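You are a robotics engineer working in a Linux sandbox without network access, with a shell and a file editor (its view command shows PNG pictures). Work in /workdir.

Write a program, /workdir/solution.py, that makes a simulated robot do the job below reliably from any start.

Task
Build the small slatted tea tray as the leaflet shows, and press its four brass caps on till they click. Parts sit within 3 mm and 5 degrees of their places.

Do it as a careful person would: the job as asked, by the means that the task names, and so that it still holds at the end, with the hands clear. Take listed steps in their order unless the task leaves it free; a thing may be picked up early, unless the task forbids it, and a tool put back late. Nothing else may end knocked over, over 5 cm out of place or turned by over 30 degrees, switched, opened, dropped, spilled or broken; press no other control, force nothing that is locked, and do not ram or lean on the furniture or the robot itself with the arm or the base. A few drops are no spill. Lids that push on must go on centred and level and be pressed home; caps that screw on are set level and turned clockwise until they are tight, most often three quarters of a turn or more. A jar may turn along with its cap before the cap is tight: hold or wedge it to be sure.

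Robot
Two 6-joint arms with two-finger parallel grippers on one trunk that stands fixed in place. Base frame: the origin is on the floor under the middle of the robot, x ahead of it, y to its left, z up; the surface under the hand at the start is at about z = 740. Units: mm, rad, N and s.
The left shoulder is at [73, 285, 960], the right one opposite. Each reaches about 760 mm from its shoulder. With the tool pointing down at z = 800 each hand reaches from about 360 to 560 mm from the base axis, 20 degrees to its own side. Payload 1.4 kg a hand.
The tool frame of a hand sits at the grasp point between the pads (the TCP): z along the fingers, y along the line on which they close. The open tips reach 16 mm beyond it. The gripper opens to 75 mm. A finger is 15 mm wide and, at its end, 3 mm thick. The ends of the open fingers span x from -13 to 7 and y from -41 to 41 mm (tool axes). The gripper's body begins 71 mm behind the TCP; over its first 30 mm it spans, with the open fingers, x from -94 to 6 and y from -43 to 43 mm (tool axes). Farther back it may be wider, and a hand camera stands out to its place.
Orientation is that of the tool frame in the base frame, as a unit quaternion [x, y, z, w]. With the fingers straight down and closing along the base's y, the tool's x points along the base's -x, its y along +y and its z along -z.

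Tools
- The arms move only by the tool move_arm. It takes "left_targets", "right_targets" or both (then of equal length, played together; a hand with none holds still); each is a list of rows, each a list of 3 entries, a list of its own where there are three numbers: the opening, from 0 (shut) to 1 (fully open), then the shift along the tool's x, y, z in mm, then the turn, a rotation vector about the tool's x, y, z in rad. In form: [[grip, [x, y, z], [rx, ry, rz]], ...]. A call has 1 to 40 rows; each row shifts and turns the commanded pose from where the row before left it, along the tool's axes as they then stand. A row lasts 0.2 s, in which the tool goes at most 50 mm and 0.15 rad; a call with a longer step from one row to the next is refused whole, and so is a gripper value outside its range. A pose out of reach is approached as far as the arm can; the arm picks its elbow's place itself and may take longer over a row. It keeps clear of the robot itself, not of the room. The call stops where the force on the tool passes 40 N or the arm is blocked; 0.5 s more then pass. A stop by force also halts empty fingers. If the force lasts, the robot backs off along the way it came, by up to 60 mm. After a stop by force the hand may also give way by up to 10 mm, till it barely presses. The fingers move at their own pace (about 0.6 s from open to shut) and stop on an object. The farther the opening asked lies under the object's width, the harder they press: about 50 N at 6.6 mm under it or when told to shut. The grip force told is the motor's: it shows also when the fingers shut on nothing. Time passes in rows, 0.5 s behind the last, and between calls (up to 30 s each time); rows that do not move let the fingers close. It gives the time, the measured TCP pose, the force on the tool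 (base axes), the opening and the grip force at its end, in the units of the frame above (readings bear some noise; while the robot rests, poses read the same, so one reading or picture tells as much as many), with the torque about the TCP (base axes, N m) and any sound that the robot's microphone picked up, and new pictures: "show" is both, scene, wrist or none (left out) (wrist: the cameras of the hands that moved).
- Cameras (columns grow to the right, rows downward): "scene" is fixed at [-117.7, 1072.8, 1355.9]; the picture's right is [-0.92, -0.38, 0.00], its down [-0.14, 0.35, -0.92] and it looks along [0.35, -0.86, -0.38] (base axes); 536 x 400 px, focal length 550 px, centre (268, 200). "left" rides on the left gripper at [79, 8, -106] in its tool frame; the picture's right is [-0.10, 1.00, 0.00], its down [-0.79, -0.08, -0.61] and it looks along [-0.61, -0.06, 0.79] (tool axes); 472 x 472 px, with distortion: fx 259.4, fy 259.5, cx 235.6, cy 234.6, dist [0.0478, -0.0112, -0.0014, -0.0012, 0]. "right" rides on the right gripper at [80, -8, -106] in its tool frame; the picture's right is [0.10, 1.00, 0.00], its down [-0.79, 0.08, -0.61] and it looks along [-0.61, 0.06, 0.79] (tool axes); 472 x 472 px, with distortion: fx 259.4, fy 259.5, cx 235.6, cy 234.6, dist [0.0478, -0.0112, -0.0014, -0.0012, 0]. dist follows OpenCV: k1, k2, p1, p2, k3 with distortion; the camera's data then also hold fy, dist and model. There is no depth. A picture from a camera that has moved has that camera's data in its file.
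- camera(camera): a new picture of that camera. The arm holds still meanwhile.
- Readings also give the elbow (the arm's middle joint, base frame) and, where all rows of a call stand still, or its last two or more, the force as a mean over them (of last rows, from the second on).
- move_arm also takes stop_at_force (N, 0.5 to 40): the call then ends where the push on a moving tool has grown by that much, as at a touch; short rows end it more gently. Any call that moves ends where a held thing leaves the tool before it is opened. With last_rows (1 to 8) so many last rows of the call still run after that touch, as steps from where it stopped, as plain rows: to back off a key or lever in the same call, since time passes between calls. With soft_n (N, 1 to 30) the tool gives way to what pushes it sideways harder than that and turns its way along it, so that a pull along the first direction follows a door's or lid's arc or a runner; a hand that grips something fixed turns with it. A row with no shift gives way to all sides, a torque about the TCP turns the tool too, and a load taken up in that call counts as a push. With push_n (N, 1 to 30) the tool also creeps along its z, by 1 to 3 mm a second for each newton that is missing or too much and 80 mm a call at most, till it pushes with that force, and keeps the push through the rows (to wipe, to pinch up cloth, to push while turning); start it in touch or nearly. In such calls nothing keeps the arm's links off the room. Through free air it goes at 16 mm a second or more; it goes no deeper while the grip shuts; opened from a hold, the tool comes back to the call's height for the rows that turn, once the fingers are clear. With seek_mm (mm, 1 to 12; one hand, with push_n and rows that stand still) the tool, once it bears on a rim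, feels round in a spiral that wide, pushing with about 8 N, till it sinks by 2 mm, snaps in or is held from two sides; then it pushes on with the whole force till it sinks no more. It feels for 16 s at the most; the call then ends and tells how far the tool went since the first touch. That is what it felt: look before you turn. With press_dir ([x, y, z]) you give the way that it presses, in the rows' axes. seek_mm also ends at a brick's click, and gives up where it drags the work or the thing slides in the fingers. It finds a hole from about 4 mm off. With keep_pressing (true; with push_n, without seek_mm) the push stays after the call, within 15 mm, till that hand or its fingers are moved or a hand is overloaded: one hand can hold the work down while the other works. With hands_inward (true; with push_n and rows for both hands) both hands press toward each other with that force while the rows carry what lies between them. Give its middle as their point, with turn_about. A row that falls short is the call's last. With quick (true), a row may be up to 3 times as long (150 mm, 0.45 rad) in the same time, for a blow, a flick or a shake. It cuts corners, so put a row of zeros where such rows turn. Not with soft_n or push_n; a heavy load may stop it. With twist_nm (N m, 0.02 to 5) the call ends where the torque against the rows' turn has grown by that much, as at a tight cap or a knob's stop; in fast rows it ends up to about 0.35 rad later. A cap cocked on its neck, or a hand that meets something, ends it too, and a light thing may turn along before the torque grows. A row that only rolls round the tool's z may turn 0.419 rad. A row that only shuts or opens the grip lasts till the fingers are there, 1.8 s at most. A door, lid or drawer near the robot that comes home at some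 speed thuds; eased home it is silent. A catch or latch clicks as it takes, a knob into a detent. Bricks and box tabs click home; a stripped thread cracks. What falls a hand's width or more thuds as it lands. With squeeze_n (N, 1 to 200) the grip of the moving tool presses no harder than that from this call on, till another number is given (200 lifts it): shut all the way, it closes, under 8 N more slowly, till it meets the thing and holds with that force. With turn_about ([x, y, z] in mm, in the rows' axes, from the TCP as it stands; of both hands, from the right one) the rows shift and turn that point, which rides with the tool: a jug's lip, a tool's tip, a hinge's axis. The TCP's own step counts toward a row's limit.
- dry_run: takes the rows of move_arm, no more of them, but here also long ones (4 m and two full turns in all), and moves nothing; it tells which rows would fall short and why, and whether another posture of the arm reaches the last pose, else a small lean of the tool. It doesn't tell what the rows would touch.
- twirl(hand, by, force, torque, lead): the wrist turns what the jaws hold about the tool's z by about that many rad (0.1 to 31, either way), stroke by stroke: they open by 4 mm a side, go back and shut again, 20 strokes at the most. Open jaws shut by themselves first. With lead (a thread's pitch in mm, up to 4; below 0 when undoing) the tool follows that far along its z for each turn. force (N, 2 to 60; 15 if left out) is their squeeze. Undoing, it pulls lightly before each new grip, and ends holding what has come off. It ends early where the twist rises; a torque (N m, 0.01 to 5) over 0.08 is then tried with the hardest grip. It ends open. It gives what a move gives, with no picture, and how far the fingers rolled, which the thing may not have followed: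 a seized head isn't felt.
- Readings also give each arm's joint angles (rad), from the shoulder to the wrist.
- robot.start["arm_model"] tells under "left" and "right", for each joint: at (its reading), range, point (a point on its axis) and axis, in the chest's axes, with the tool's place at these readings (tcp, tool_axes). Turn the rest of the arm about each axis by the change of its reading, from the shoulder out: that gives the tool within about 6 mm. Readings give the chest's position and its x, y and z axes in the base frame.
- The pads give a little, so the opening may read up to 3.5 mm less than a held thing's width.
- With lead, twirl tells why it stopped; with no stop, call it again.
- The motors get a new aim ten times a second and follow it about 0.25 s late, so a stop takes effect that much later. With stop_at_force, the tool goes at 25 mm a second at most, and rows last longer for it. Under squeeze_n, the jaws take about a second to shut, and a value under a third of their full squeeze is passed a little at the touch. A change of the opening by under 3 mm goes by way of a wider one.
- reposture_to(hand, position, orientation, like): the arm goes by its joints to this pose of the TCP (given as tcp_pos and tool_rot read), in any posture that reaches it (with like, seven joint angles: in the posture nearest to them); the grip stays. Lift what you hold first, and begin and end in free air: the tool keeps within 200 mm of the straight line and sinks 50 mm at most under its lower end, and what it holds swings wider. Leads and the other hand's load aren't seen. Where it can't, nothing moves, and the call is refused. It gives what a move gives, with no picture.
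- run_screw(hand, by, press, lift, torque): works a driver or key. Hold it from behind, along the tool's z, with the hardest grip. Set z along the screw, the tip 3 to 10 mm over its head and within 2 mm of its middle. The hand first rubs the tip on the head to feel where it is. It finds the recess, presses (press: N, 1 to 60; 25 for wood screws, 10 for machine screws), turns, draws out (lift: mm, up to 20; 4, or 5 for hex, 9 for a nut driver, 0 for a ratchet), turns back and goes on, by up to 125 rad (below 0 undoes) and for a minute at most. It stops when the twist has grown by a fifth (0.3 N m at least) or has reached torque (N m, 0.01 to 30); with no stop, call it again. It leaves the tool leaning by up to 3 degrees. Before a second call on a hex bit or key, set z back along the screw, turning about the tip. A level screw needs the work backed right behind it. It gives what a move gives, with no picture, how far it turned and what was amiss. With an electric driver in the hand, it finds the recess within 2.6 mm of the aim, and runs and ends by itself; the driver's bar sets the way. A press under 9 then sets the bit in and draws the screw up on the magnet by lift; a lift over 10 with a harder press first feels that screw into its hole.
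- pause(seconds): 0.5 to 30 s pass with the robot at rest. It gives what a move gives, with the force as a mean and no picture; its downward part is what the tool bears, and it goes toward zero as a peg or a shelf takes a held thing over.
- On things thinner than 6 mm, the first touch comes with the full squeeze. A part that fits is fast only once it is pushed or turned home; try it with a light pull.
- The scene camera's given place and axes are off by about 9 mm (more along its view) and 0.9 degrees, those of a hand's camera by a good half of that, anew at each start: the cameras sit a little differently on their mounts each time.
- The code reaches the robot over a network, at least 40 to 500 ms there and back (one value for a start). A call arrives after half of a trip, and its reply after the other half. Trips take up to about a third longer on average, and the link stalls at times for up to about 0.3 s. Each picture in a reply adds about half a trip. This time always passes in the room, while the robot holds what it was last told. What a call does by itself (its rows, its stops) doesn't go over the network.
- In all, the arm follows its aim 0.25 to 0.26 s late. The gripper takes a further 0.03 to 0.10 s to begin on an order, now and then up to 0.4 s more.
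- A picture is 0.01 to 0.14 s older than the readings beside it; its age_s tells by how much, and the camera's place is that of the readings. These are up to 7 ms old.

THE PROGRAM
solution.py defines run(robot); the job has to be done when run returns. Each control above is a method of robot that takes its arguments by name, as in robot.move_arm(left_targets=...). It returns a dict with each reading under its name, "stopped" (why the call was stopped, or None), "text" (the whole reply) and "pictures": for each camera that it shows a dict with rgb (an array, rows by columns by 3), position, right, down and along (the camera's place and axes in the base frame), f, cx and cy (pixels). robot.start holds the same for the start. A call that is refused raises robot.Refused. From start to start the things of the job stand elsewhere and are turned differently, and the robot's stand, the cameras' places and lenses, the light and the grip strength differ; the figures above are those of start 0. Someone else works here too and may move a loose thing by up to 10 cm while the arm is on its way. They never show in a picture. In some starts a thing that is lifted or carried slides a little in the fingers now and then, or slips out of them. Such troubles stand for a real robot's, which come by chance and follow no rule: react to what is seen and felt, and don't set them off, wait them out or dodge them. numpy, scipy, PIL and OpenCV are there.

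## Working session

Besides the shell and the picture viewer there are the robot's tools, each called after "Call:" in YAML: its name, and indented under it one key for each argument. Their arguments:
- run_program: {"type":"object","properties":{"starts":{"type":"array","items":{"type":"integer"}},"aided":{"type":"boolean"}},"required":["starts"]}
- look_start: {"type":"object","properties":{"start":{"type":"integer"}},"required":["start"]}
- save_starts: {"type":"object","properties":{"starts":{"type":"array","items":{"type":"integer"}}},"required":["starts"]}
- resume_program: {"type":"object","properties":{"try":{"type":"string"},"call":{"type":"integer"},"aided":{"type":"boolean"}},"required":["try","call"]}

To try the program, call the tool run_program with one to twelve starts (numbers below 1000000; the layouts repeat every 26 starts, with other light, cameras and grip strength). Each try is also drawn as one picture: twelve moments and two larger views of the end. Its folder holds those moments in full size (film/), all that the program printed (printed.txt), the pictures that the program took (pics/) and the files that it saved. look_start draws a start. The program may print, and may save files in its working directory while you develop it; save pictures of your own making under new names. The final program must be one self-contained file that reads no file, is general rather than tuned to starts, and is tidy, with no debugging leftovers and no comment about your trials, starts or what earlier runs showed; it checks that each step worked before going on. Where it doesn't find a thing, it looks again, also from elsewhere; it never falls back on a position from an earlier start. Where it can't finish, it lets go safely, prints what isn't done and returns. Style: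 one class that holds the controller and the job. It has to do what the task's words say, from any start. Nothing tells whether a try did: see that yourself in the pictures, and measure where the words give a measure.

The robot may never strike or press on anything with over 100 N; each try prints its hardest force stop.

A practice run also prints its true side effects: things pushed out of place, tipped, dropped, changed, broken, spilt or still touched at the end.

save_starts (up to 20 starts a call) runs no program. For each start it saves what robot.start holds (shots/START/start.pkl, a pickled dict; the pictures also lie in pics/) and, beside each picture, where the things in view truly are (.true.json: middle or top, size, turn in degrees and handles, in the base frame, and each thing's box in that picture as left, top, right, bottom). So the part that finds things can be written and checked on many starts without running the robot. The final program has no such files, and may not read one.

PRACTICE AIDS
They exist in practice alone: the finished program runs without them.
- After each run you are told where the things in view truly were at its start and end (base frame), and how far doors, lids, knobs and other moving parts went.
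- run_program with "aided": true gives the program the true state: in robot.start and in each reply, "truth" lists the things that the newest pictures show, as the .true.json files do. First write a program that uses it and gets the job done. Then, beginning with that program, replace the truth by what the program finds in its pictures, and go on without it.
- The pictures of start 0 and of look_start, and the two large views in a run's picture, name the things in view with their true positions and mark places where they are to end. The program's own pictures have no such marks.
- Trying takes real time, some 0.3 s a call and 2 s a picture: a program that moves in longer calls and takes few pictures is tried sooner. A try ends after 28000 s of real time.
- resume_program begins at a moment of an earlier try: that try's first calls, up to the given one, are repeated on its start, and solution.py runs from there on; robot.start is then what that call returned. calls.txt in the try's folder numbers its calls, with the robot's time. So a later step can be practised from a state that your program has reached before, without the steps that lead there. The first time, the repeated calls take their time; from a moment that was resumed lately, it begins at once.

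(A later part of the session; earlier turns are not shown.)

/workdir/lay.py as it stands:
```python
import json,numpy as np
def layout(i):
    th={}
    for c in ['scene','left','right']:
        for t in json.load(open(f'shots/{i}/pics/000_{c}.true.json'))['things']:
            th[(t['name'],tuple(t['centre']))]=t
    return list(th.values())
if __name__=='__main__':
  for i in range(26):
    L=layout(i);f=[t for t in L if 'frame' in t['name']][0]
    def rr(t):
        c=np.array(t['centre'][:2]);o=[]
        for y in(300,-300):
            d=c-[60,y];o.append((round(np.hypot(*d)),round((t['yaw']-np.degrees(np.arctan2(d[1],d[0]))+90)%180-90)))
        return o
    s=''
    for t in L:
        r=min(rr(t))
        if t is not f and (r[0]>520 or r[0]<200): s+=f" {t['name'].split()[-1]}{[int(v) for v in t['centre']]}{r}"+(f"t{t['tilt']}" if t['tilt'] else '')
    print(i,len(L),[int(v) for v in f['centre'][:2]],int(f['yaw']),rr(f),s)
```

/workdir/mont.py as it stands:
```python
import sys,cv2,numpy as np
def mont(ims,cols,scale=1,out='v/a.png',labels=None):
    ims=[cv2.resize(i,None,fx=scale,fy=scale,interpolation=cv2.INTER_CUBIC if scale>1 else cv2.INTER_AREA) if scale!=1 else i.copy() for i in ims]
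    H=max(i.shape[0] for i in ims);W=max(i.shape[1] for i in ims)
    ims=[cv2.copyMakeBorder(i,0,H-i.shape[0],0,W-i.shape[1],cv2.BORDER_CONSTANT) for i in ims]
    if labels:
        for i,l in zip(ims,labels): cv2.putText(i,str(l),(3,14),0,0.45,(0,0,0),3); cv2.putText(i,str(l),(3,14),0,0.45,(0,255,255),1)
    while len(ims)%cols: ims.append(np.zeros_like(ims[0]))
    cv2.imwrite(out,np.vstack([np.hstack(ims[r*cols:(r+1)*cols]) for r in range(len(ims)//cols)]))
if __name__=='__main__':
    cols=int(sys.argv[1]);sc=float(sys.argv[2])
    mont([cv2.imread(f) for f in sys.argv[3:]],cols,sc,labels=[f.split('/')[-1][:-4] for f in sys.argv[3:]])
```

```bash
cd /workdir && cat src/e_job.py
```

```text
# ---------------------------------------------------------------- the job

FRICTION = np.array([5.5, 17.0, 8.0, 6.0, 9.0, 7.0]) / 1000
RUN_UP = np.array([22.0, 0.0, 22.0, -20.0, -30.0, 28.0]) / 1000
PARKED = (40, 230, 0)
SURVEY = [PARKED, (0, 200, 0), (-45, 230, 0), (-42, 400, 10), (-3, 380, 8), (32, 400, 10), (20, 540, 25),
          (-8, 540, 25), (-35, 540, 25)]
MAP_LOW, MAP_HIGH = (60, -720), (900, 600)


class TrayBuilder:
    """Drives the two arms and builds the tray. A step that fails raises RuntimeError and is tried anew."""

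    def __init__(self, robot):
        self.robot = robot
        self.random = np.random.default_rng(0)
        self.hands = [self.make_hand(number, name) for number, name in enumerate(('left', 'right'))]
        self.seats = make_seats()
        self.parts = []
        self.frame = self.ground = self.heights = self.reply = None

    # ------------------------------------------------------------ moving

    def make_hand(self, number, name):
        start, side = self.robot.start, 1 - 2 * number
        hand = Record(number=number, name=name, side=side, root=np.add(start['chest position'], (60, 300 * side, 0)),
                      errors=np.zeros(UNKNOWNS), trim=np.array([0, -0.006, 0, 0, 0, 0]), drift=np.zeros(6),
                      grip=1.0, held=None, parked=False, landings=0)
        self.read(hand, start)
        hand.aim, hand.goal = hand.reading, hand.joints
        picture = start['pictures'][name]
        axes = np.array([picture['right'], picture['down'], picture['along']]).T
        hand.given_mount = inverse(hand.reading) @ pose(picture['position'], axes)
        return hand

    def read(self, hand, reply):
        self.reply = reply
        hand.reading = pose(reply[hand.name + '_tcp_pos'], quaternion_matrix(reply[hand.name + '_tool_rot']))
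        hand.joints, hand.width = solve(hand.root, hand.reading), reply[hand.name + '_gripper_width']
        hand.tool = tool_pose(hand, hand.joints)

    def play(self, hand, path, look=False):
        """Moves along rows of joint angles, leading each joint by its friction; gives a view at the end if asked."""
        rows = []
        for joints in path:
            hand.drift = np.clip(hand.drift + (joints - hand.goal) / 0.002, -1, 1)
            hand.goal = joints
            start = hand.aim
            led = np.clip(joints + hand.trim + FRICTION * hand.drift, JOINT_LOW, JOINT_HIGH)
            whole = to_step(inverse(start) @ forward(hand.root, led))
            count = int(max(np.linalg.norm(whole[:3]) / 49, np.linalg.norm(whole[3:]) / 0.147)) + 1
            for number in range(count):
                step = to_step(inverse(hand.aim) @ start @ from_step(whole * (number + 1) / count))
                step = np.r_[step[:3].round(1), step[3:].round(3)]  # the robot rounds too, and would drift off
                hand.aim = hand.aim @ from_step(step)
                rows.append([hand.grip, step[:3].tolist(), step[3:].tolist()])
        while rows:
            batch, rows = rows[:40], rows[40:]
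            show = 'wrist' if look and not rows else 'none'
            self.read(hand, self.robot.move_arm(**{hand.name + '_targets': batch}, show=show))
            if self.reply['stopped']:
                reason = self.reply['stopped']
                self.regain(hand)
                raise RuntimeError(f'the {hand.name} arm stopped: {reason}')
        return self.view(hand) if look else None

    def regain(self, hand):
        """After a stop the commanded pose is unknown: draw back a little, then command a pose outright."""
        up = hand.reading[2, :3] * 20
        self.read(hand, self.robot.move_arm(**{hand.name + '_targets': [[hand.grip, up.tolist(), [0, 0, 0]]] * 2}))
        self.robot.reposture_to(hand=hand.name, position=self.reply[hand.name + '_tcp_pos'],
                                orientation=self.reply[hand.name + '_tool_rot'], like=self.reply[hand.name + '_joint angles'])
        hand.aim, hand.goal = hand.reading, hand.joints

    def view(self, hand):
        picture = self.reply['pictures'][hand.name]
        lens = Record(fx=picture['f'], fy=picture['fy'], cx=picture['cx'], cy=picture['cy'],
                      dist=np.array(picture['dist'], float))
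        view = Record(hand=hand, lens=lens, image=balanced(picture['rgb']), layers={}, joints=hand.joints, width=hand.width)
        self.orient(view)
        return view

    @staticmethod
    def orient(view):
        """Brings a view up to date with what is known of its hand's errors."""
        view.camera = camera_pose(view.hand, view.joints)
        view.free = gripper_mask(view.lens, view.image.shape[:2], mount_pose(view.hand), view.width, 3)

    def set_opening(self, hand, opening):
        hand.grip = float(np.clip(opening / FULL_OPENING, 0, 1))
        self.play(hand, [hand.goal])

    @staticmethod
    def lifted(hand, joints, height):
        return reachable(joints_for(hand, raised(tool_pose(hand, joints), height)))

    def headroom(self, hand, joints):
        """How far the hand and its load are above everything on the table."""
        tool = tool_pose(hand, joints)
        if self.heights is None:
            return tool[2, 3] - TABLE - 100
        points = np.vstack(hand_points(hand.grip * FULL_OPENING))
        if hand.held:
            corners = corners_of(hand.held.kind)
            outline = np.vstack([np.linspace(a, b, 9) for a, b in zip(corners[:4], corners[[1, 2, 3, 0]])])
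            points = np.vstack([points, apply(hand.hold, outline)])
        return clearance(self.heights, self.heights.broad, tool, points)

    def route(self, hand, end):
        """Corners of a way to some joint angles that passes over everything, if need be with the arm drawn in."""
        def drawn_in(joints):
            return reachable(joints + max(1.35 - joints[2], 0) * np.array([0, -0.62, 1, -0.38, 0, 0]))

        start, best = hand.goal, None
        for stops in ([start, end], [start, drawn_in(start), drawn_in(end), end]):
            way = np.vstack([np.linspace(a, b, int(np.abs(b - a).max() / 0.05) + 2) for a, b in zip(stops, stops[1:])])
            needs = np.array([max(28 - self.headroom(hand, joints), 0) for joints in way])
            needs = np.array([needs[max(index - 2, 0):index + 3].max() for index in range(len(needs))])
            if best is None or needs[1:-1].sum() + 300 < best[1][1:-1].sum():
                best = way, needs
        return [start] + [self.lifted(hand, joints, need) if need else joints for joints, need in zip(*best)] + [end]

    def travel(self, hand, joints, look=False):
        """Goes a long way, and ends with every joint coming from its usual side."""
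        for other in self.hands:
            if other is not hand and not other.parked and hand.parked:
                self.park(other)
        hand.parked, hand.landings = False, 0
        before = reachable(joints - RUN_UP - (0, 0.04, 0, -0.04, 0, 0))
        return self.play(hand, paced(self.route(hand, before)) + [(before + joints) / 2, joints, joints], look)

    def lookout(self, hand, bearing, distance, lean):
        bearing = np.radians(bearing) * hand.side
        position = np.r_[hand.root[:2] + distance * np.array([np.cos(bearing), np.sin(bearing)]), TABLE + 210]
        return reachable(solve(hand.root, pose(position, tool_attitude(bearing, np.radians(lean)))))

    def park(self, hand):
        hand.parked = False
        self.travel(hand, self.lookout(hand, *PARKED))
        hand.parked = True

    def column(self, hand, tool, start, end, stride=8.0):
        """Rows straight up or down between two heights above a pose."""
        heights = np.linspace(start, end, int(abs(end - start) / stride) + 2)[1:]
        return [reachable(joints_for(hand, raised(tool, height))) for height in heights]

    def land(self, hand, tool, tolerance=0.7, rise=20.0, look=False, tries=4):
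        """Comes down to a pose in free air, again and again till the readings agree with it; the joints are sticky."""
        top = reachable(joints_for(hand, raised(tool, rise)))
        for attempt in range(tries):
            before = reachable(top - RUN_UP)
            corners = [hand.goal, self.lifted(hand, hand.goal, max(tool[2, 3] + rise - hand.tool[2, 3], 0)), before]
            self.play(hand, paced(corners) + [top] + self.column(hand, tool, rise, 0))
            miss = to_step(inverse(hand.tool) @ tool_pose(hand, hand.goal))
            across = np.linalg.norm((hand.tool[:3, :3] @ miss[:3]) * (1, 1, 0.5)) + 40 * np.linalg.norm(miss[3:])
            if across < tolerance + 0.1 * attempt:
                break
            hand.landings += 1
            hand.trim = np.clip(hand.trim + max(0.8 / hand.landings, 0.3) * (hand.goal - hand.joints), -0.035, 0.035)
        return self.play(hand, [hand.goal], True) if look else None

    def rise(self, hand, height, look=False):
        return self.play(hand, self.column(hand, tool_pose(hand, hand.goal), 0, height, 12.0), look)

    # ------------------------------------------------------------ getting to know the robot and the table

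    def calibrate(self):
        """Finds the frame, and learns the errors of both arms and cameras from views of the fingers and of it."""
        for hand in sorted(self.hands, key=lambda hand: abs(hand.tool[1, 3])):
            self.park(hand)
        sightings, views = [], []
        for hand in self.hands:
            views += self.survey(hand)
            sightings += self.sight_fingers(hand)
        middle, spread = np.r_[np.zeros(2 * UNKNOWNS), TABLE], np.r_[HAND_SPREAD, HAND_SPREAD, 1.5]
        values, _ = self.adopt(sightings, middle, middle, spread)
        for view in views:
            self.orient(view)
        start = self.spot_frame(views)
        middle, values, spread = np.r_[middle, start], np.r_[values, start], np.r_[spread, 25, 25, 0.1]
        values, doubt = self.adopt(sightings, values, middle, spread)
        for hand in self.hands[::-1]:
            for joints in self.viewpoints(hand, flat_pose(*values[-3:-1], TABLE + 33)):
                view = self.travel(hand, joints, look=True)
                sighting = Record(hand=hand, stay=0, joints=view.joints)
                index = unknowns_of(sighting)
                guess = expected_place(sighting, values[index])
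                _, matrix = slopes(lambda own: to_step(inverse(guess) @ expected_place(sighting, own)), values[index])
                found = fit(view, SHAPES['frame'], guess,
                            matrix @ doubt[np.ix_(index, index)] @ matrix.T + 2 * carried(MODEL_DOUBT, inverse(guess)))
                if found.support > 0.75:
                    sighting.place = found.place
                    sighting.knowledge = weigh(found.knowledge, carried(MODEL_DOUBT, inverse(found.place)))
                    sightings.append(sighting)
                    values, doubt = self.adopt(sightings, values, middle, spread)
                views.append(view)
        self.frame = Record(kind='frame', place=flat_pose(*values[-3:-1], values[-4], values[-1]))
        for view in views:
            self.orient(view)
        return views

    def adopt(self, sightings, values, middle, spread):
        values, doubt = adjust(sightings, values, middle, spread)
        for hand in self.hands:
            hand.errors = values[hand.number * UNKNOWNS:][:UNKNOWNS]
            hand.tool = tool_pose(hand, hand.joints)
        return values, doubt

    def survey(self, hand):
        hand.grip = 0.0
        return [self.travel(hand, self.lookout(hand, *station), look=True) for station in SURVEY]

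    def sight_fingers(self, hand):
        sightings = []
        self.travel(hand, self.lookout(hand, -3, 400, 8))
        for opening in (34.0, FULL_OPENING):
            self.set_opening(hand, opening)
            view = self.play(hand, [hand.goal], look=True)
            view.free[3:int(0.68 * len(view.free)), 3:-3] = True
            found = fit(view, finger_shape(view.width), inverse(hand.given_mount),
                        carried(np.diag(HAND_SPREAD[6:12] ** 2), hand.given_mount))
            sightings.append(Record(hand=hand, stay=None, place=found.place,
                                    knowledge=weigh(found.knowledge, doubt_of(0.4, 0.3))))
        hand.grip = 0.0
        return sightings

    @staticmethod
    def spot_frame(views):
        ground = table_map(views, TABLE + 30, (200, -400), (800, 400))
        patches = find_patches(ground, ground.layers['red'], *SIZES['frame'][:2], 30, 1)
        if not patches:
            raise RuntimeError('the frame is not in sight')
        return patches[0]

    def viewpoints(self, hand, target, count=8):
        """Postures, as unlike as may be, from which the hand's camera looks at a place."""
        centre, choice = target[:3, 3], []
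        bearing = np.arctan2(*(centre - hand.root)[1::-1])
        for _ in range(3000):
            attitude = tool_attitude(*self.random.uniform((bearing - 1.5, -0.2, -0.4), (bearing + 1.5, 0.5, 0.4)))
            eye = centre - attitude @ (-0.28, 0, 0.96) * self.random.uniform(190, 330)
            tool = pose(eye - attitude @ hand.given_mount[:3, 3], attitude)
            joints = joints_for(hand, tool)
            if joint_room(joints) > 0.1 and tool[2, 3] > TABLE + 130 and tool[0, 3] < centre[0] + 30:
                choice.append(joints)
        choice = np.array(choice[:150])
        chosen = [choice[np.argmax(choice[:, 5])]]
        while len(chosen) < count:
            apart = np.linalg.norm((choice[:, None] - chosen) * (2, 1, 1, 1, 1, 0.6), axis=2).min(1)
            chosen.append(choice[np.argmax(apart)])
        return sorted(chosen, key=lambda joints: joints[5])

    def take_stock(self, views):
        """Finds the loose parts that are still needed, and maps the table."""
        ground = table_map(views, TABLE + 10, MAP_LOW, MAP_HIGH)
        self.parts = []
        ground.table = table_top(ground)
        free = ground.table & ~covered(ground, self.frame.place, *SIZES['frame'][:2])
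        self.gather(ground, views, ['pan'], free)
        lay_of_land(ground, [self.frame] + self.parts)
        self.gather(ground, views, ['slat', 'rail', 'bearer', 'cap'], free & ~ground.other)
        self.ground = ground
        self.update_heights()

    def gather(self, ground, views, kinds, region):
        """Adds the best sightings of some kinds to the parts; of two that lie in the same place the better stays."""
        wanted = {kind: sum(seat.kind == kind and not seat.filled for seat in self.seats) for kind in kinds}
        found = [self.examine(ground, views, kind, flat_pose(x, y, TABLE + 4, yaw))
                 for kind in kinds if wanted[kind]
                 for x, y, yaw in find_patches(ground, ground.layers[SHAPES[kind].colour] * region, *SIZES[kind][:2],
                                               14 if kind == 'pan' else 10, wanted[kind] + (1 if kind == 'pan' else 4))]
        for part in sorted(found, key=lambda part: -part.score):
            if part.score > 0.8 and wanted[part.kind] and not any(overlap(part, other) for other in self.things()):
                wanted[part.kind] -= 1
                self.parts.append(part)

    def examine(self, ground, views, kind, place):
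        """Fits a part in the two views that show its place best, and scores it."""
        part = Record(kind=kind, place=place, doubt=doubt_of((6, 4, 4), (1, 3, 2.5)), score=0.0)
        for view in best_views(views, kind, place)[:2]:
            found = self.observe(view, part, part.doubt + carried(MODEL_DOUBT, inverse(part.place) @ view.camera) * 3,
                                 [self.frame], 0.5)
            part.score += (found.support + found.colour) / 2
        if kind in ('slat', 'rail'):
            ends = np.outer(SIZES[kind][0] / 2 + np.array([-16, -10, 10, 16]), X)
            red = [cells(ground, ground.layers['red'], apply(part.place, ends * sign)) for sign in (1, -1)]
            part.score += 0.3 * (min(end @ (0.5, 0.5, -0.5, -0.5) for end in red) - 0.5)
        return part

    @staticmethod
    def observe(view, thing, doubt, others, needed):
        """Fits a thing in a view, where other things may hide it; it is put where it is seen if the fit is good."""
        guess = inverse(view.camera) @ thing.place
        blockers = [(inverse(thing.place) @ other.place, SHAPES[other.kind].boxes) for other in others]
        found = fit(view, SHAPES[thing.kind], guess, doubt, blockers)
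        found.good = found.support > needed
        if found.good:
            thing.place, thing.doubt = view.camera @ found.place, found.doubt
        return found

    def seated(self):
        return [Record(kind=seat.kind, place=self.frame.place @ seat.place) for seat in self.seats if seat.filled]

    def things(self, *left_out):
        return [thing for thing in [self.frame] + self.seated() + self.parts
                if not any(thing is other for other in left_out + tuple(hand.held for hand in self.hands))]

    def update_heights(self):
        self.heights = relief(self.ground, self.things())

    # ------------------------------------------------------------ planning

    @staticmethod
    def pose_costs(hand, tools, openings, heights, tips=True):
        """What it costs the hand to be at some poses and to come down to them; openings go with the first axis."""
        room = np.minimum(joint_room(joints_for(hand, tools)), joint_room(joints_for(hand, raised(tools, 30))))
        costs = np.where(room > 0.07, 2 * ramp(room, 0.3, 0.07) ** 2, np.inf)
        costs += (1 if tips else 4) * ramp(joints_for(hand, tools)[..., 2], 1.05, 0.45) ** 2
        for opening in np.unique(openings):
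            chosen = np.isfinite(costs) & (openings == opening).reshape(-1, *[1] * (costs.ndim - 1))
            ends, rest = hand_points(opening)
            gap = clearance(heights, heights.broad, tools[chosen], rest)
            costs[chosen] += np.where(gap > 0, 2 * ramp(gap, 10, 0) ** 2, np.inf)
            if tips:
                costs[chosen] += 8 * ramp(clearance(heights, heights.fine, tools[chosen], ends), -3, -12)
        return costs

    def grip_costs(self, hand, kind, place, heights, rolling=False, seat=False):
        """For each grip on a part at a place: its least cost, and the tool's pose in the part's axes then."""
        grips = GRIPS[kind]
        tools = grips.tools if rolling else grips.tools[:, :1]
        costs = self.pose_costs(hand, place @ tools, grips.widths + (4 if seat else 14), heights, not seat)
        costs = (costs + (grips.sides[:tools.shape[1], None] / 0.2) ** 2).reshape(len(tools), -1)
        return costs.min(1), tools.reshape(len(tools), -1, 4, 4)[np.arange(len(tools)), costs.argmin(1)]

    def direct_plans(self, part, seat):
        heights = relief(self.ground, self.things(part))
        for hand in self.hands:
            take, tools = self.grip_costs(hand, part.kind, levelled(part.place), heights, rolling=True)
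            give, _ = self.grip_costs(hand, part.kind, self.frame.place @ seat.place, heights, seat=True)
            costs = take + give + GRIPS[part.kind].prices
            best = costs.argmin()
            yield Record(cost=costs[best], part=part, hand=hand, tool=tools[best], width=GRIPS[part.kind].widths[best],
                         spot=None)

    # ------------------------------------------------------------ taking and giving

    def pick(self, plan):
        hand, part = plan.hand, plan.part
        others = self.things(part)
        hand.grip = opening_for(plan.width) / FULL_OPENING
        view = self.travel(hand, reachable(joints_for(hand, raised(levelled(part.place) @ plan.tool, 65))), look=True)
        if not self.observe(view, part, doubt_of((5, 4, 3), (1.5, 2, 2.5)), others, 0.55).good:
            raise RuntimeError(f'the {part.kind} is not where it was')
        view = self.land(hand, raised(self.grasping_pose(part, plan.tool), 22), 2.0, look=True)
        if not self.observe(view, part, part.doubt + doubt_of(1.0, 0.4), others, 0.5).good:
            raise RuntimeError(f'the {part.kind} is not where it was')
        tool = self.grasping_pose(part, plan.tool)
        self.land(hand, raised(tool, 20), 1.2, rise=12)
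        self.play(hand, self.column(hand, tool, 20, 0))
        self.set_opening(hand, 0)
        if not -4.5 < hand.width - plan.width < 2.5:
            width = hand.width
            self.set_opening(hand, opening_for(plan.width))
            self.rise(hand, 60)
            raise RuntimeError(f'the fingers closed to {width} mm on the {part.kind}')
        hand.held, hand.hold = part, squared(inverse(hand.tool) @ part.place, part.kind)
        self.update_heights()
        view = self.rise(hand, 50, look=True)
        self.observe_held(view, doubt_of((2, 0.4, 2), (0.6, 3, 0.5)))

    @staticmethod
    def grasping_pose(part, tool):
        """The tool's pose for a grip on a part that may lie aslant: level, at the part's height there."""
        level = levelled(part.place)
        return raised(level @ tool, apply(part.place, tool[:3, 3] * (1, 1, 0))[2] - level[2, 3])

    def observe_held(self, view, doubt):
        """Measures how the part sits in the fingers; the doubt is in the tool's axes."""
        hand = view.hand
        hand.held.place = hand.tool @ hand.hold
        found = self.observe(view, hand.held, carried(doubt, inverse(hand.hold)), [], 0.5)
        hand.hold = inverse(hand.tool) @ hand.held.place
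        return found

    def observe_frame(self, view, doubt):
        held = [view.hand.held] if view.hand.held else []
        if not self.observe(view, self.frame, doubt, self.seated() + held, 0.55).good:
            raise RuntimeError('the frame is not where it was')

    def insert(self, hand, seat):
        part = hand.held
        turns = GRIPS[part.kind].turns
        costs = self.pose_costs(hand, (self.frame.place @ seat.place @ turns @ inverse(hand.hold))[None],
                                np.array([hand.width + 4]), self.heights, False)[0]
        turn = turns[costs.argmin()]

        def seating():
            if part.kind == 'cap':
                hand.hold = hand.hold @ flat_pose(0, 0, 0, heading(inverse(hand.hold) @ first_hold))
            return self.frame.place @ seat.place @ turn @ inverse(hand.hold)

        first_hold = hand.hold
        above = raised(seating(), seat.entry + 45)
        if part.kind == 'pan':
            above[:3, 3] += self.frame.place[:3, 1] * 65 * np.sign(self.frame.place[:3, 1] @ (hand.root - above[:3, 3]))
        view = self.travel(hand, reachable(joints_for(hand, above)), look=True)
        self.observe_held(view, doubt_of((2, 0.3, 2), (0.3, 2, 0.3)))
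        self.observe_frame(view, doubt_of((3, 3, 2), (0.4, 0.4, 1.0)))
        self.play(hand, paced([hand.goal, reachable(joints_for(hand, raised(seating(), seat.entry + 35)))]))
        hover = seat.entry + (16 if part.kind == 'cap' else 4)
        for attempt in range(5):
            view = self.land(hand, raised(seating(), hover), 1.0, look=True)
            self.observe_held(view, doubt_of((1, 0.3, 1), (0.3, 1, 0.3)))
            self.observe_frame(view, self.frame.doubt + doubt_of(1.0, 0.3))
            tool = seating()
            self.land(hand, raised(tool, seat.entry + 3), 0.5)
            self.play(hand, self.column(hand, tool, seat.entry + 3, seat.entry - 7, 4.0))
            if hand.tool[2, 3] - tool[2, 3] < seat.entry - 4:
                break
        else:
            raise RuntimeError(f'the {part.kind} does not go in')
        self.play(hand, self.column(hand, tool, seat.entry - 7, 2 if part.kind == 'slat' else -1, 6.0))
        if part.kind == 'cap':
            self.press(hand, tool)
        self.set_opening(hand, hand.width + (6 if part.kind == 'slat' else 10))
        hand.held = None
        self.parts = [other for other in self.parts if other is not part]
        view = self.rise(hand, 50, look=True)
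        self.observe_frame(view, self.frame.doubt + doubt_of(1.5, 0.5))
        part.place = self.frame.place @ seat.place
        self.observe(view, part, doubt_of((1, 1, 3), (1, 2, 0.5)), [self.frame] + self.seated(), 0.5)
        seat.filled = True
        self.update_heights()

    def press(self, hand, tool):
        for depth in range(10, 70, 10):
            self.play(hand, self.column(hand, tool, 10 - depth, -depth, 6.0))
            if 'click' in self.reply['text']:
                break
        self.play(hand, self.column(hand, tool, -depth, 0, 12.0))

    def build(self):
        self.take_stock(self.calibrate())
        for seat in self.seats:
            plans = [plan for part in self.parts if part.kind == seat.kind for plan in self.direct_plans(part, seat)]
            plan = min(plans, key=lambda plan: plan.cost)
            if plan.cost == np.inf:
                raise RuntimeError(f'no way to bring a {seat.kind} to its seat')
            self.pick(plan)
            self.insert(plan.hand, seat)
        for hand in self.hands:
            self.park(hand)


def run(robot):
    TrayBuilder(robot).build()
```

View /workdir/start0/pics/000_scene.png

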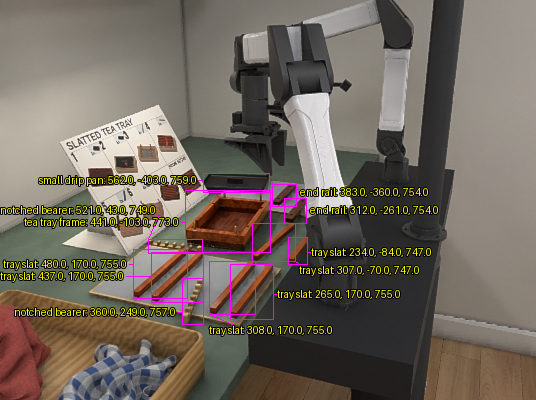

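View /workdir/v/lay.png

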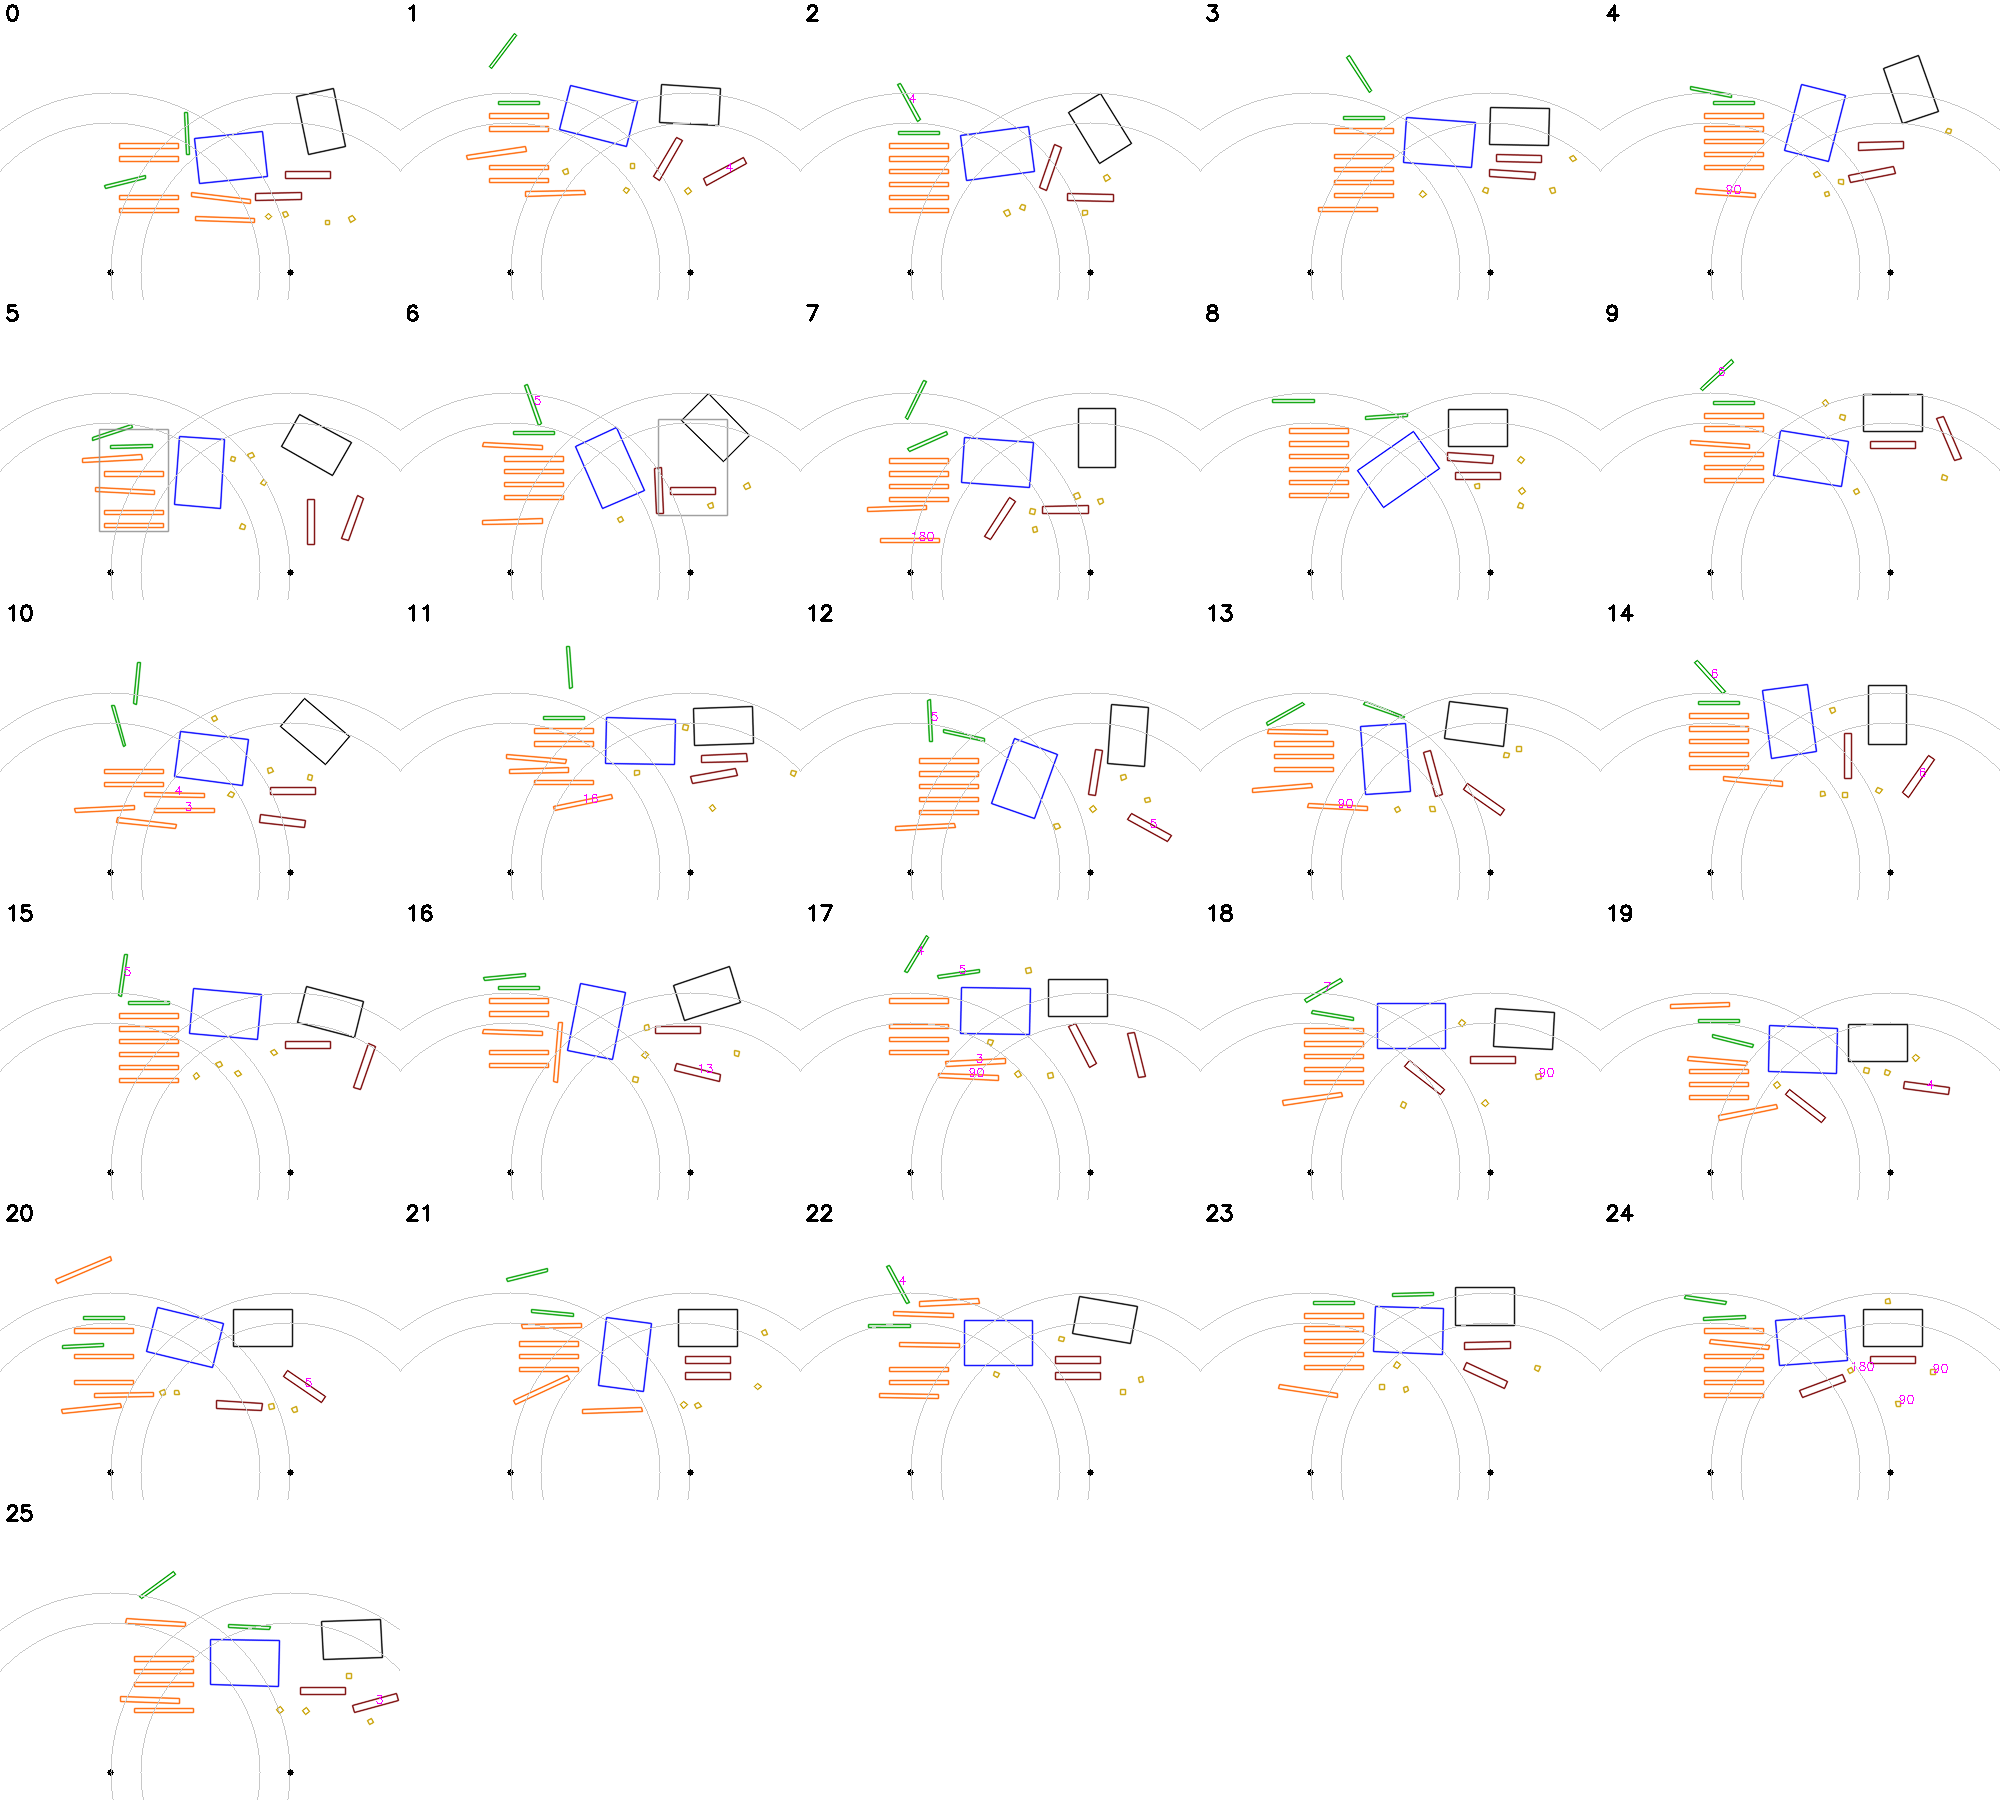

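```bash
cd /workdir && ls runs | tail -20 && cat runs/019_start12/log.txt | grep -E "TRY|joints|FRAME" | cut -c1-220 | head -60; cat off.py
```

```text
011_start5
012_start22
012_start5
012_start6
013_start22
013_start5
014_start5
015_start5
016_start12
016_start5
016_start6
016_start8
017_start19
017_start24
018_start12
018_start5
018_start8
019_start12
019_start5
019_start8
[60 177s] joints [-1.   1.   1.1  1.1  0.  -0.9]
[62 180s] FRAME 0.5 -0.0
[65 186s] TRY A 0 (1, 1) | [-0.   0.4  3. ] | [-0.   0.4  3. ] | [0.6 1.4 0.1] [ 0.2  0.1 -0.3] | [0.6 1.4 0.1]
[69 192s] FRAME 0.4 0.1
[74 201s] TRY E 0 (1, -1) | [-0.1  2.4  0.7] | [-0.1  0.7  0.3] | [-0.7  1.7  0.5] [ 0.7  0.8 -0.2] | [-0.7  1.7  0.5]
[77 205s] FRAME 0.4 -0.1
[83 217s] TRY F 0 (1, -1) | [ 0.1  2.8 -0.4] | [ 0.1  2.4 -0.4] | [-0.6  2.   0.1] [ 1.   0.3 -0.5] | [-0.6  2.   0.1]
[87 223s] FRAME 0.1 0.0
[91 231s] TRY D 0 (1, -1) | [-3.3  1.8  2. ] | [-2.5  0.6  0.9] | [-3.   1.5  0.1] [0.9 0.4 0.2] | [-3.   1.5  0.1]
[95 237s] FRAME 1.3 0.0
[99 245s] TRY A 0 (1, 1) | [0.2 0.4 2.7] | [0.2 0.4 2.7] | [ 1.6  1.  -1.2] [ 0.3 -0.4 -0. ] | [ 1.6  1.  -1.2]
[102 249s] FRAME 1.0 0.0
[107 258s] TRY E 2 (1, -1) | [-0.   1.9  0.3] | [-0.1  1.4  0.1] | [-1.2  0.7 -9. ] [ 0.4  0.1 -0.2] | [ -0.4   0.6 -19.2]
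[111 264s] FRAME 0.2 0.1
[117 276s] TRY F 0 (1, -1) | [1.1 2.3 3.2] | [1.1 1.9 3. ] | [0.7 3.5 2.6] [ 1.6  0.4 -0.3] | [0.7 3.5 2.6]
[120 279s] FRAME 0.1 -0.1
[124 288s] TRY D 0 (1, -1) | [-1.3  3.2  4.3] | [-0.1  1.8  3. ] | [-1.3  4.2  2.4] [ 1.5  0.8 -0.2] | [-1.3  4.2  2.4]
[127 292s] FRAME 0.4 0.1
[131 300s] TRY A 0 (1, 1) | [1.  0.9 4. ] | [1.  0.9 4. ] | [2.2 1.9 1. ] [ 0.8 -0.6 -0.5] | [2.2 1.9 1. ]
[135 306s] FRAME 0.4 -0.1
[142 318s] TRY E 2 (1, -1) | [-0.2  2.3 -0.6] | [ 0.2  1.7 -0.3] | [-0.9  0.7 -8.5] [ 0.5  0.1 -0.1] | [ -0.7   0.8 -20.6]
[145 323s] FRAME 0.3 0.1
[151 335s] TRY F 0 (1, -1) | [1.4 2.8 1.4] | [1.6 2.4 1.3] | [0.7 3.1 0.9] [ 1.3  0.3 -0.3] | [0.7 3.1 0.9]
[155 340s] FRAME 0.1 -0.1
[160 351s] TRY D 0 (1, -1) | [-3.5  2.4  2.3] | [-1.4  0.6  0.8] | [-2.   2.   0.7] [ 1.2  0.7 -0.3] | [-2.   2.   0.7]
[163 355s] FRAME 0.1 -0.0
[165 359s] TRY A 0 (1, 1) | [0.  0.2 1.7] | [0.  0.2 1.7] | [2.2 1.6 0.6] [ 0.5 -0.5 -0.3] | [2.2 1.6 0.6]
[168 363s] FRAME 0.4 0.1
[172 370s] TRY E 0 (1, -1) | [0.9 2.8 1.5] | [0.9 2.2 1. ] | [0.6 3.4 1.9] [ 1.  -0.4 -0.2] | [0.6 3.4 1.9]
[175 374s] FRAME 1.0 0.0
[179 382s] TRY F 0 (1, -1) | [0.3 2.8 0.4] | [ 0.9  1.6 -0.5] | [0.1 2.2 0.7] [ 0.8 -0.1 -0.5] | [0.1 2.2 0.7]
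[182 386s] FRAME 0.3 -0.0
[188 397s] TRY D 1 (1, -1) | [-2.3  1.8  3.2] | [-1.7  0.8  2. ] | [-1.1  0.7 -4.7] [0.5 0.5 0. ] | [-0.8  0.3 -6.9]
[191 401s] FRAME 0.1 0.0
[194 408s] TRY A 0 (1, 1) | [0.1 0.2 2.4] | [0.1 0.2 2.4] | [2.  1.8 1. ] [ 0.6 -0.6 -0.3] | [2.  1.8 1. ]
[197 411s] FRAME 0.1 0.0
[203 423s] TRY E 0 (1, -1) | [-0.3  3.3  1.3] | [0.1 2.4 1.1] | [0.  3.9 1.8] [ 1.1 -0.3 -0.3] | [0.  3.9 1.8]
[207 429s] FRAME 0.2 0.1
[213 440s] TRY F 0 (1, -1) | [1.7 3.7 0.4] | [1.9 3.  0.3] | [1.3 2.8 0.7] [ 0.7 -0.3 -0.3] | [1.3 2.8 0.7]
[217 446s] FRAME 0.1 -0.1
[222 456s] TRY D 1 (1, -1) | [-4.   2.1  2.2] | [-2.9  0.6 -0.5] | [-3.5  0.7 -6.1] [ 0.7  0.8 -0. ] | [-3.5  0.6 -7.3]
[225 460s] FRAME 0.1 0.1
[228 466s] TRY A 0 (1, 1) | [-0.1  0.6  1.4] | [-0.1  0.6  1.4] | [1.8 1.5 0.1] [ 0.6 -0.6 -0.6] | [1.8 1.5 0.1]
[231 470s] FRAME 0.3 0.0
[236 479s] TRY E 0 (1, -1) | [ 0.5  3.  -0.1] | [ 0.7  2.3 -0.5] | [0.1 3.1 0.5] [ 1.1 -0.1 -0.5] | [0.1 3.1 0.5]
[239 483s] FRAME 0.1 -0.0
[244 493s] TRY F 0 (1, -1) | [-0.4  3.  -0.1] | [ 0.   2.7 -0.4] | [-0.4  2.6  0.3] [ 0.9 -0.1 -0.5] | [-0.4  2.6  0.3]
[247 497s] FRAME 0.1 0.0
[251 505s] TRY D 0 (1, -1) | [-2.8  3.4  2.7] | [-1.8  1.7  2.1] | [-1.5  2.   0.4] [ 0.9  0.1 -0.5] | [-1.5  2.   0.4]
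[254 509s] FRAME 0.2 -0.1
[260 534s] TRY S 0 (1, 1) | [0.2 0.5 2.2] | [0.2 0.5 2.2] | [ 0.9  1.8 -1.2] [ 0.6 -0.7  0.1] | [-2.9 -1.4  7.9]
[263 538s] FRAME 0.1 -0.0
[269 563s] TRY S 0 (1, 1) | [-1.   0.3  1.3] | [-1.   0.3  1.3] | [ 2.1 -0.6 -1. ] [ 1.1 -0.1 -0.3] | [ 0.6 -6.3  8.7]
[272 567s] FRAME 0.2 0.2
[278 580s] TRY S 2 (1, 1) | [ 0.4 -0.4  2.6] | [ 0.4 -0.4  2.6] | [ -0.7  -1.  -10.7] [-0.2  1.5 -0.3] | [-1.7 -3.1 15.1]
# offline helpers: exec this, then job,V=reload('011_start2')
import glob,pickle,time,sys
for f in sorted(glob.glob('src/[a-e]_*.py')): exec(open(f).read())
from mont import mont
from lay import layout
np.set_printoptions(precision=2,suppress=True,linewidth=190)
def blank(hands):
    j=TrayBuilder.__new__(TrayBuilder);j.random=np.random.default_rng(0);j.hands=hands;j.seats=make_seats();j.parts=[];j.heights=None
    for h in hands: h.held=None
    return j
def reload(run):
    d=pickle.load(open(f'runs/{run}/views.pkl','rb'));j=blank(d['hands']);V={}
    for r in d['views']:
        v=Record(hand=j.hands[r.hand],lens=r.lens,rgb=cv2.imdecode(r.png,1),layers={},joints=r.joints,width=r.width,n=r.n,truth=r.truth,call=r.call);v.image=balanced(v.rgb);j.orient(v);V[r.n]=v
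    j.fits=d['fits'];j.d=d
    return j,V
def truepose(t): return flat_pose(*t['centre'],np.radians(t['yaw']))@pose((0,0,-t['size'][2]/2))
def trueframe(s): return Record(kind='frame',place=truepose([t for t in layout(s%26) if 'frame' in t['name']][0]))
def landpic(g):
    im=np.stack([g.boards*120+g.table*60,g.layers['green']*120+g.layers['tan']*255,np.minimum(g.rise,200)+g.layers['red']*200+g.other*50],-1)
    return np.ascontiguousarray(np.clip(im,0,255).astype(np.uint8).transpose(1,0,2)[::-1,::-1])
def overlay(v,items,S=2,gain=1):
    im=cv2.resize((255*np.clip(v.image[...,::-1]/255,0,1)**(1/gain)).astype(np.uint8),None,fx=S,fy=S,interpolation=cv2.INTER_CUBIC)
    for it in items:
        e=visible_edges(v,*it)
        for u,o in zip(e.pixels,e.outline): cv2.circle(im,tuple(((u+.5)*S*16-8).astype(int)),12,(0,255,0) if o else (255,255,0),-1,cv2.LINE_AA,4)
    return im
def rectify(v,T,o,ex,ey,w,h,s=6,grid=5,gain=1):
    gx,gy=np.meshgrid((np.arange(int(w*s))+.5)/s,(np.arange(int(h*s))+.5)/s)
    P=np.array(o,float)+gx[...,None]*np.array(ex)+gy[...,None]*np.array(ey)
    u=project(v.lens,apply(T,P)).astype(np.float32)
    im=cv2.remap(v.image[...,::-1].copy(),u[...,0],u[...,1],cv2.INTER_CUBIC)
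    im=(255*np.clip(im/255.,0,1)**(1/gain)).astype(np.uint8)
    if grid:
        for x in np.arange(0,w,grid):
            for y in np.arange(0,h,grid): cv2.circle(im,(int(x*s),int(y*s)),1,(0,255,0),-1)
    return im
```

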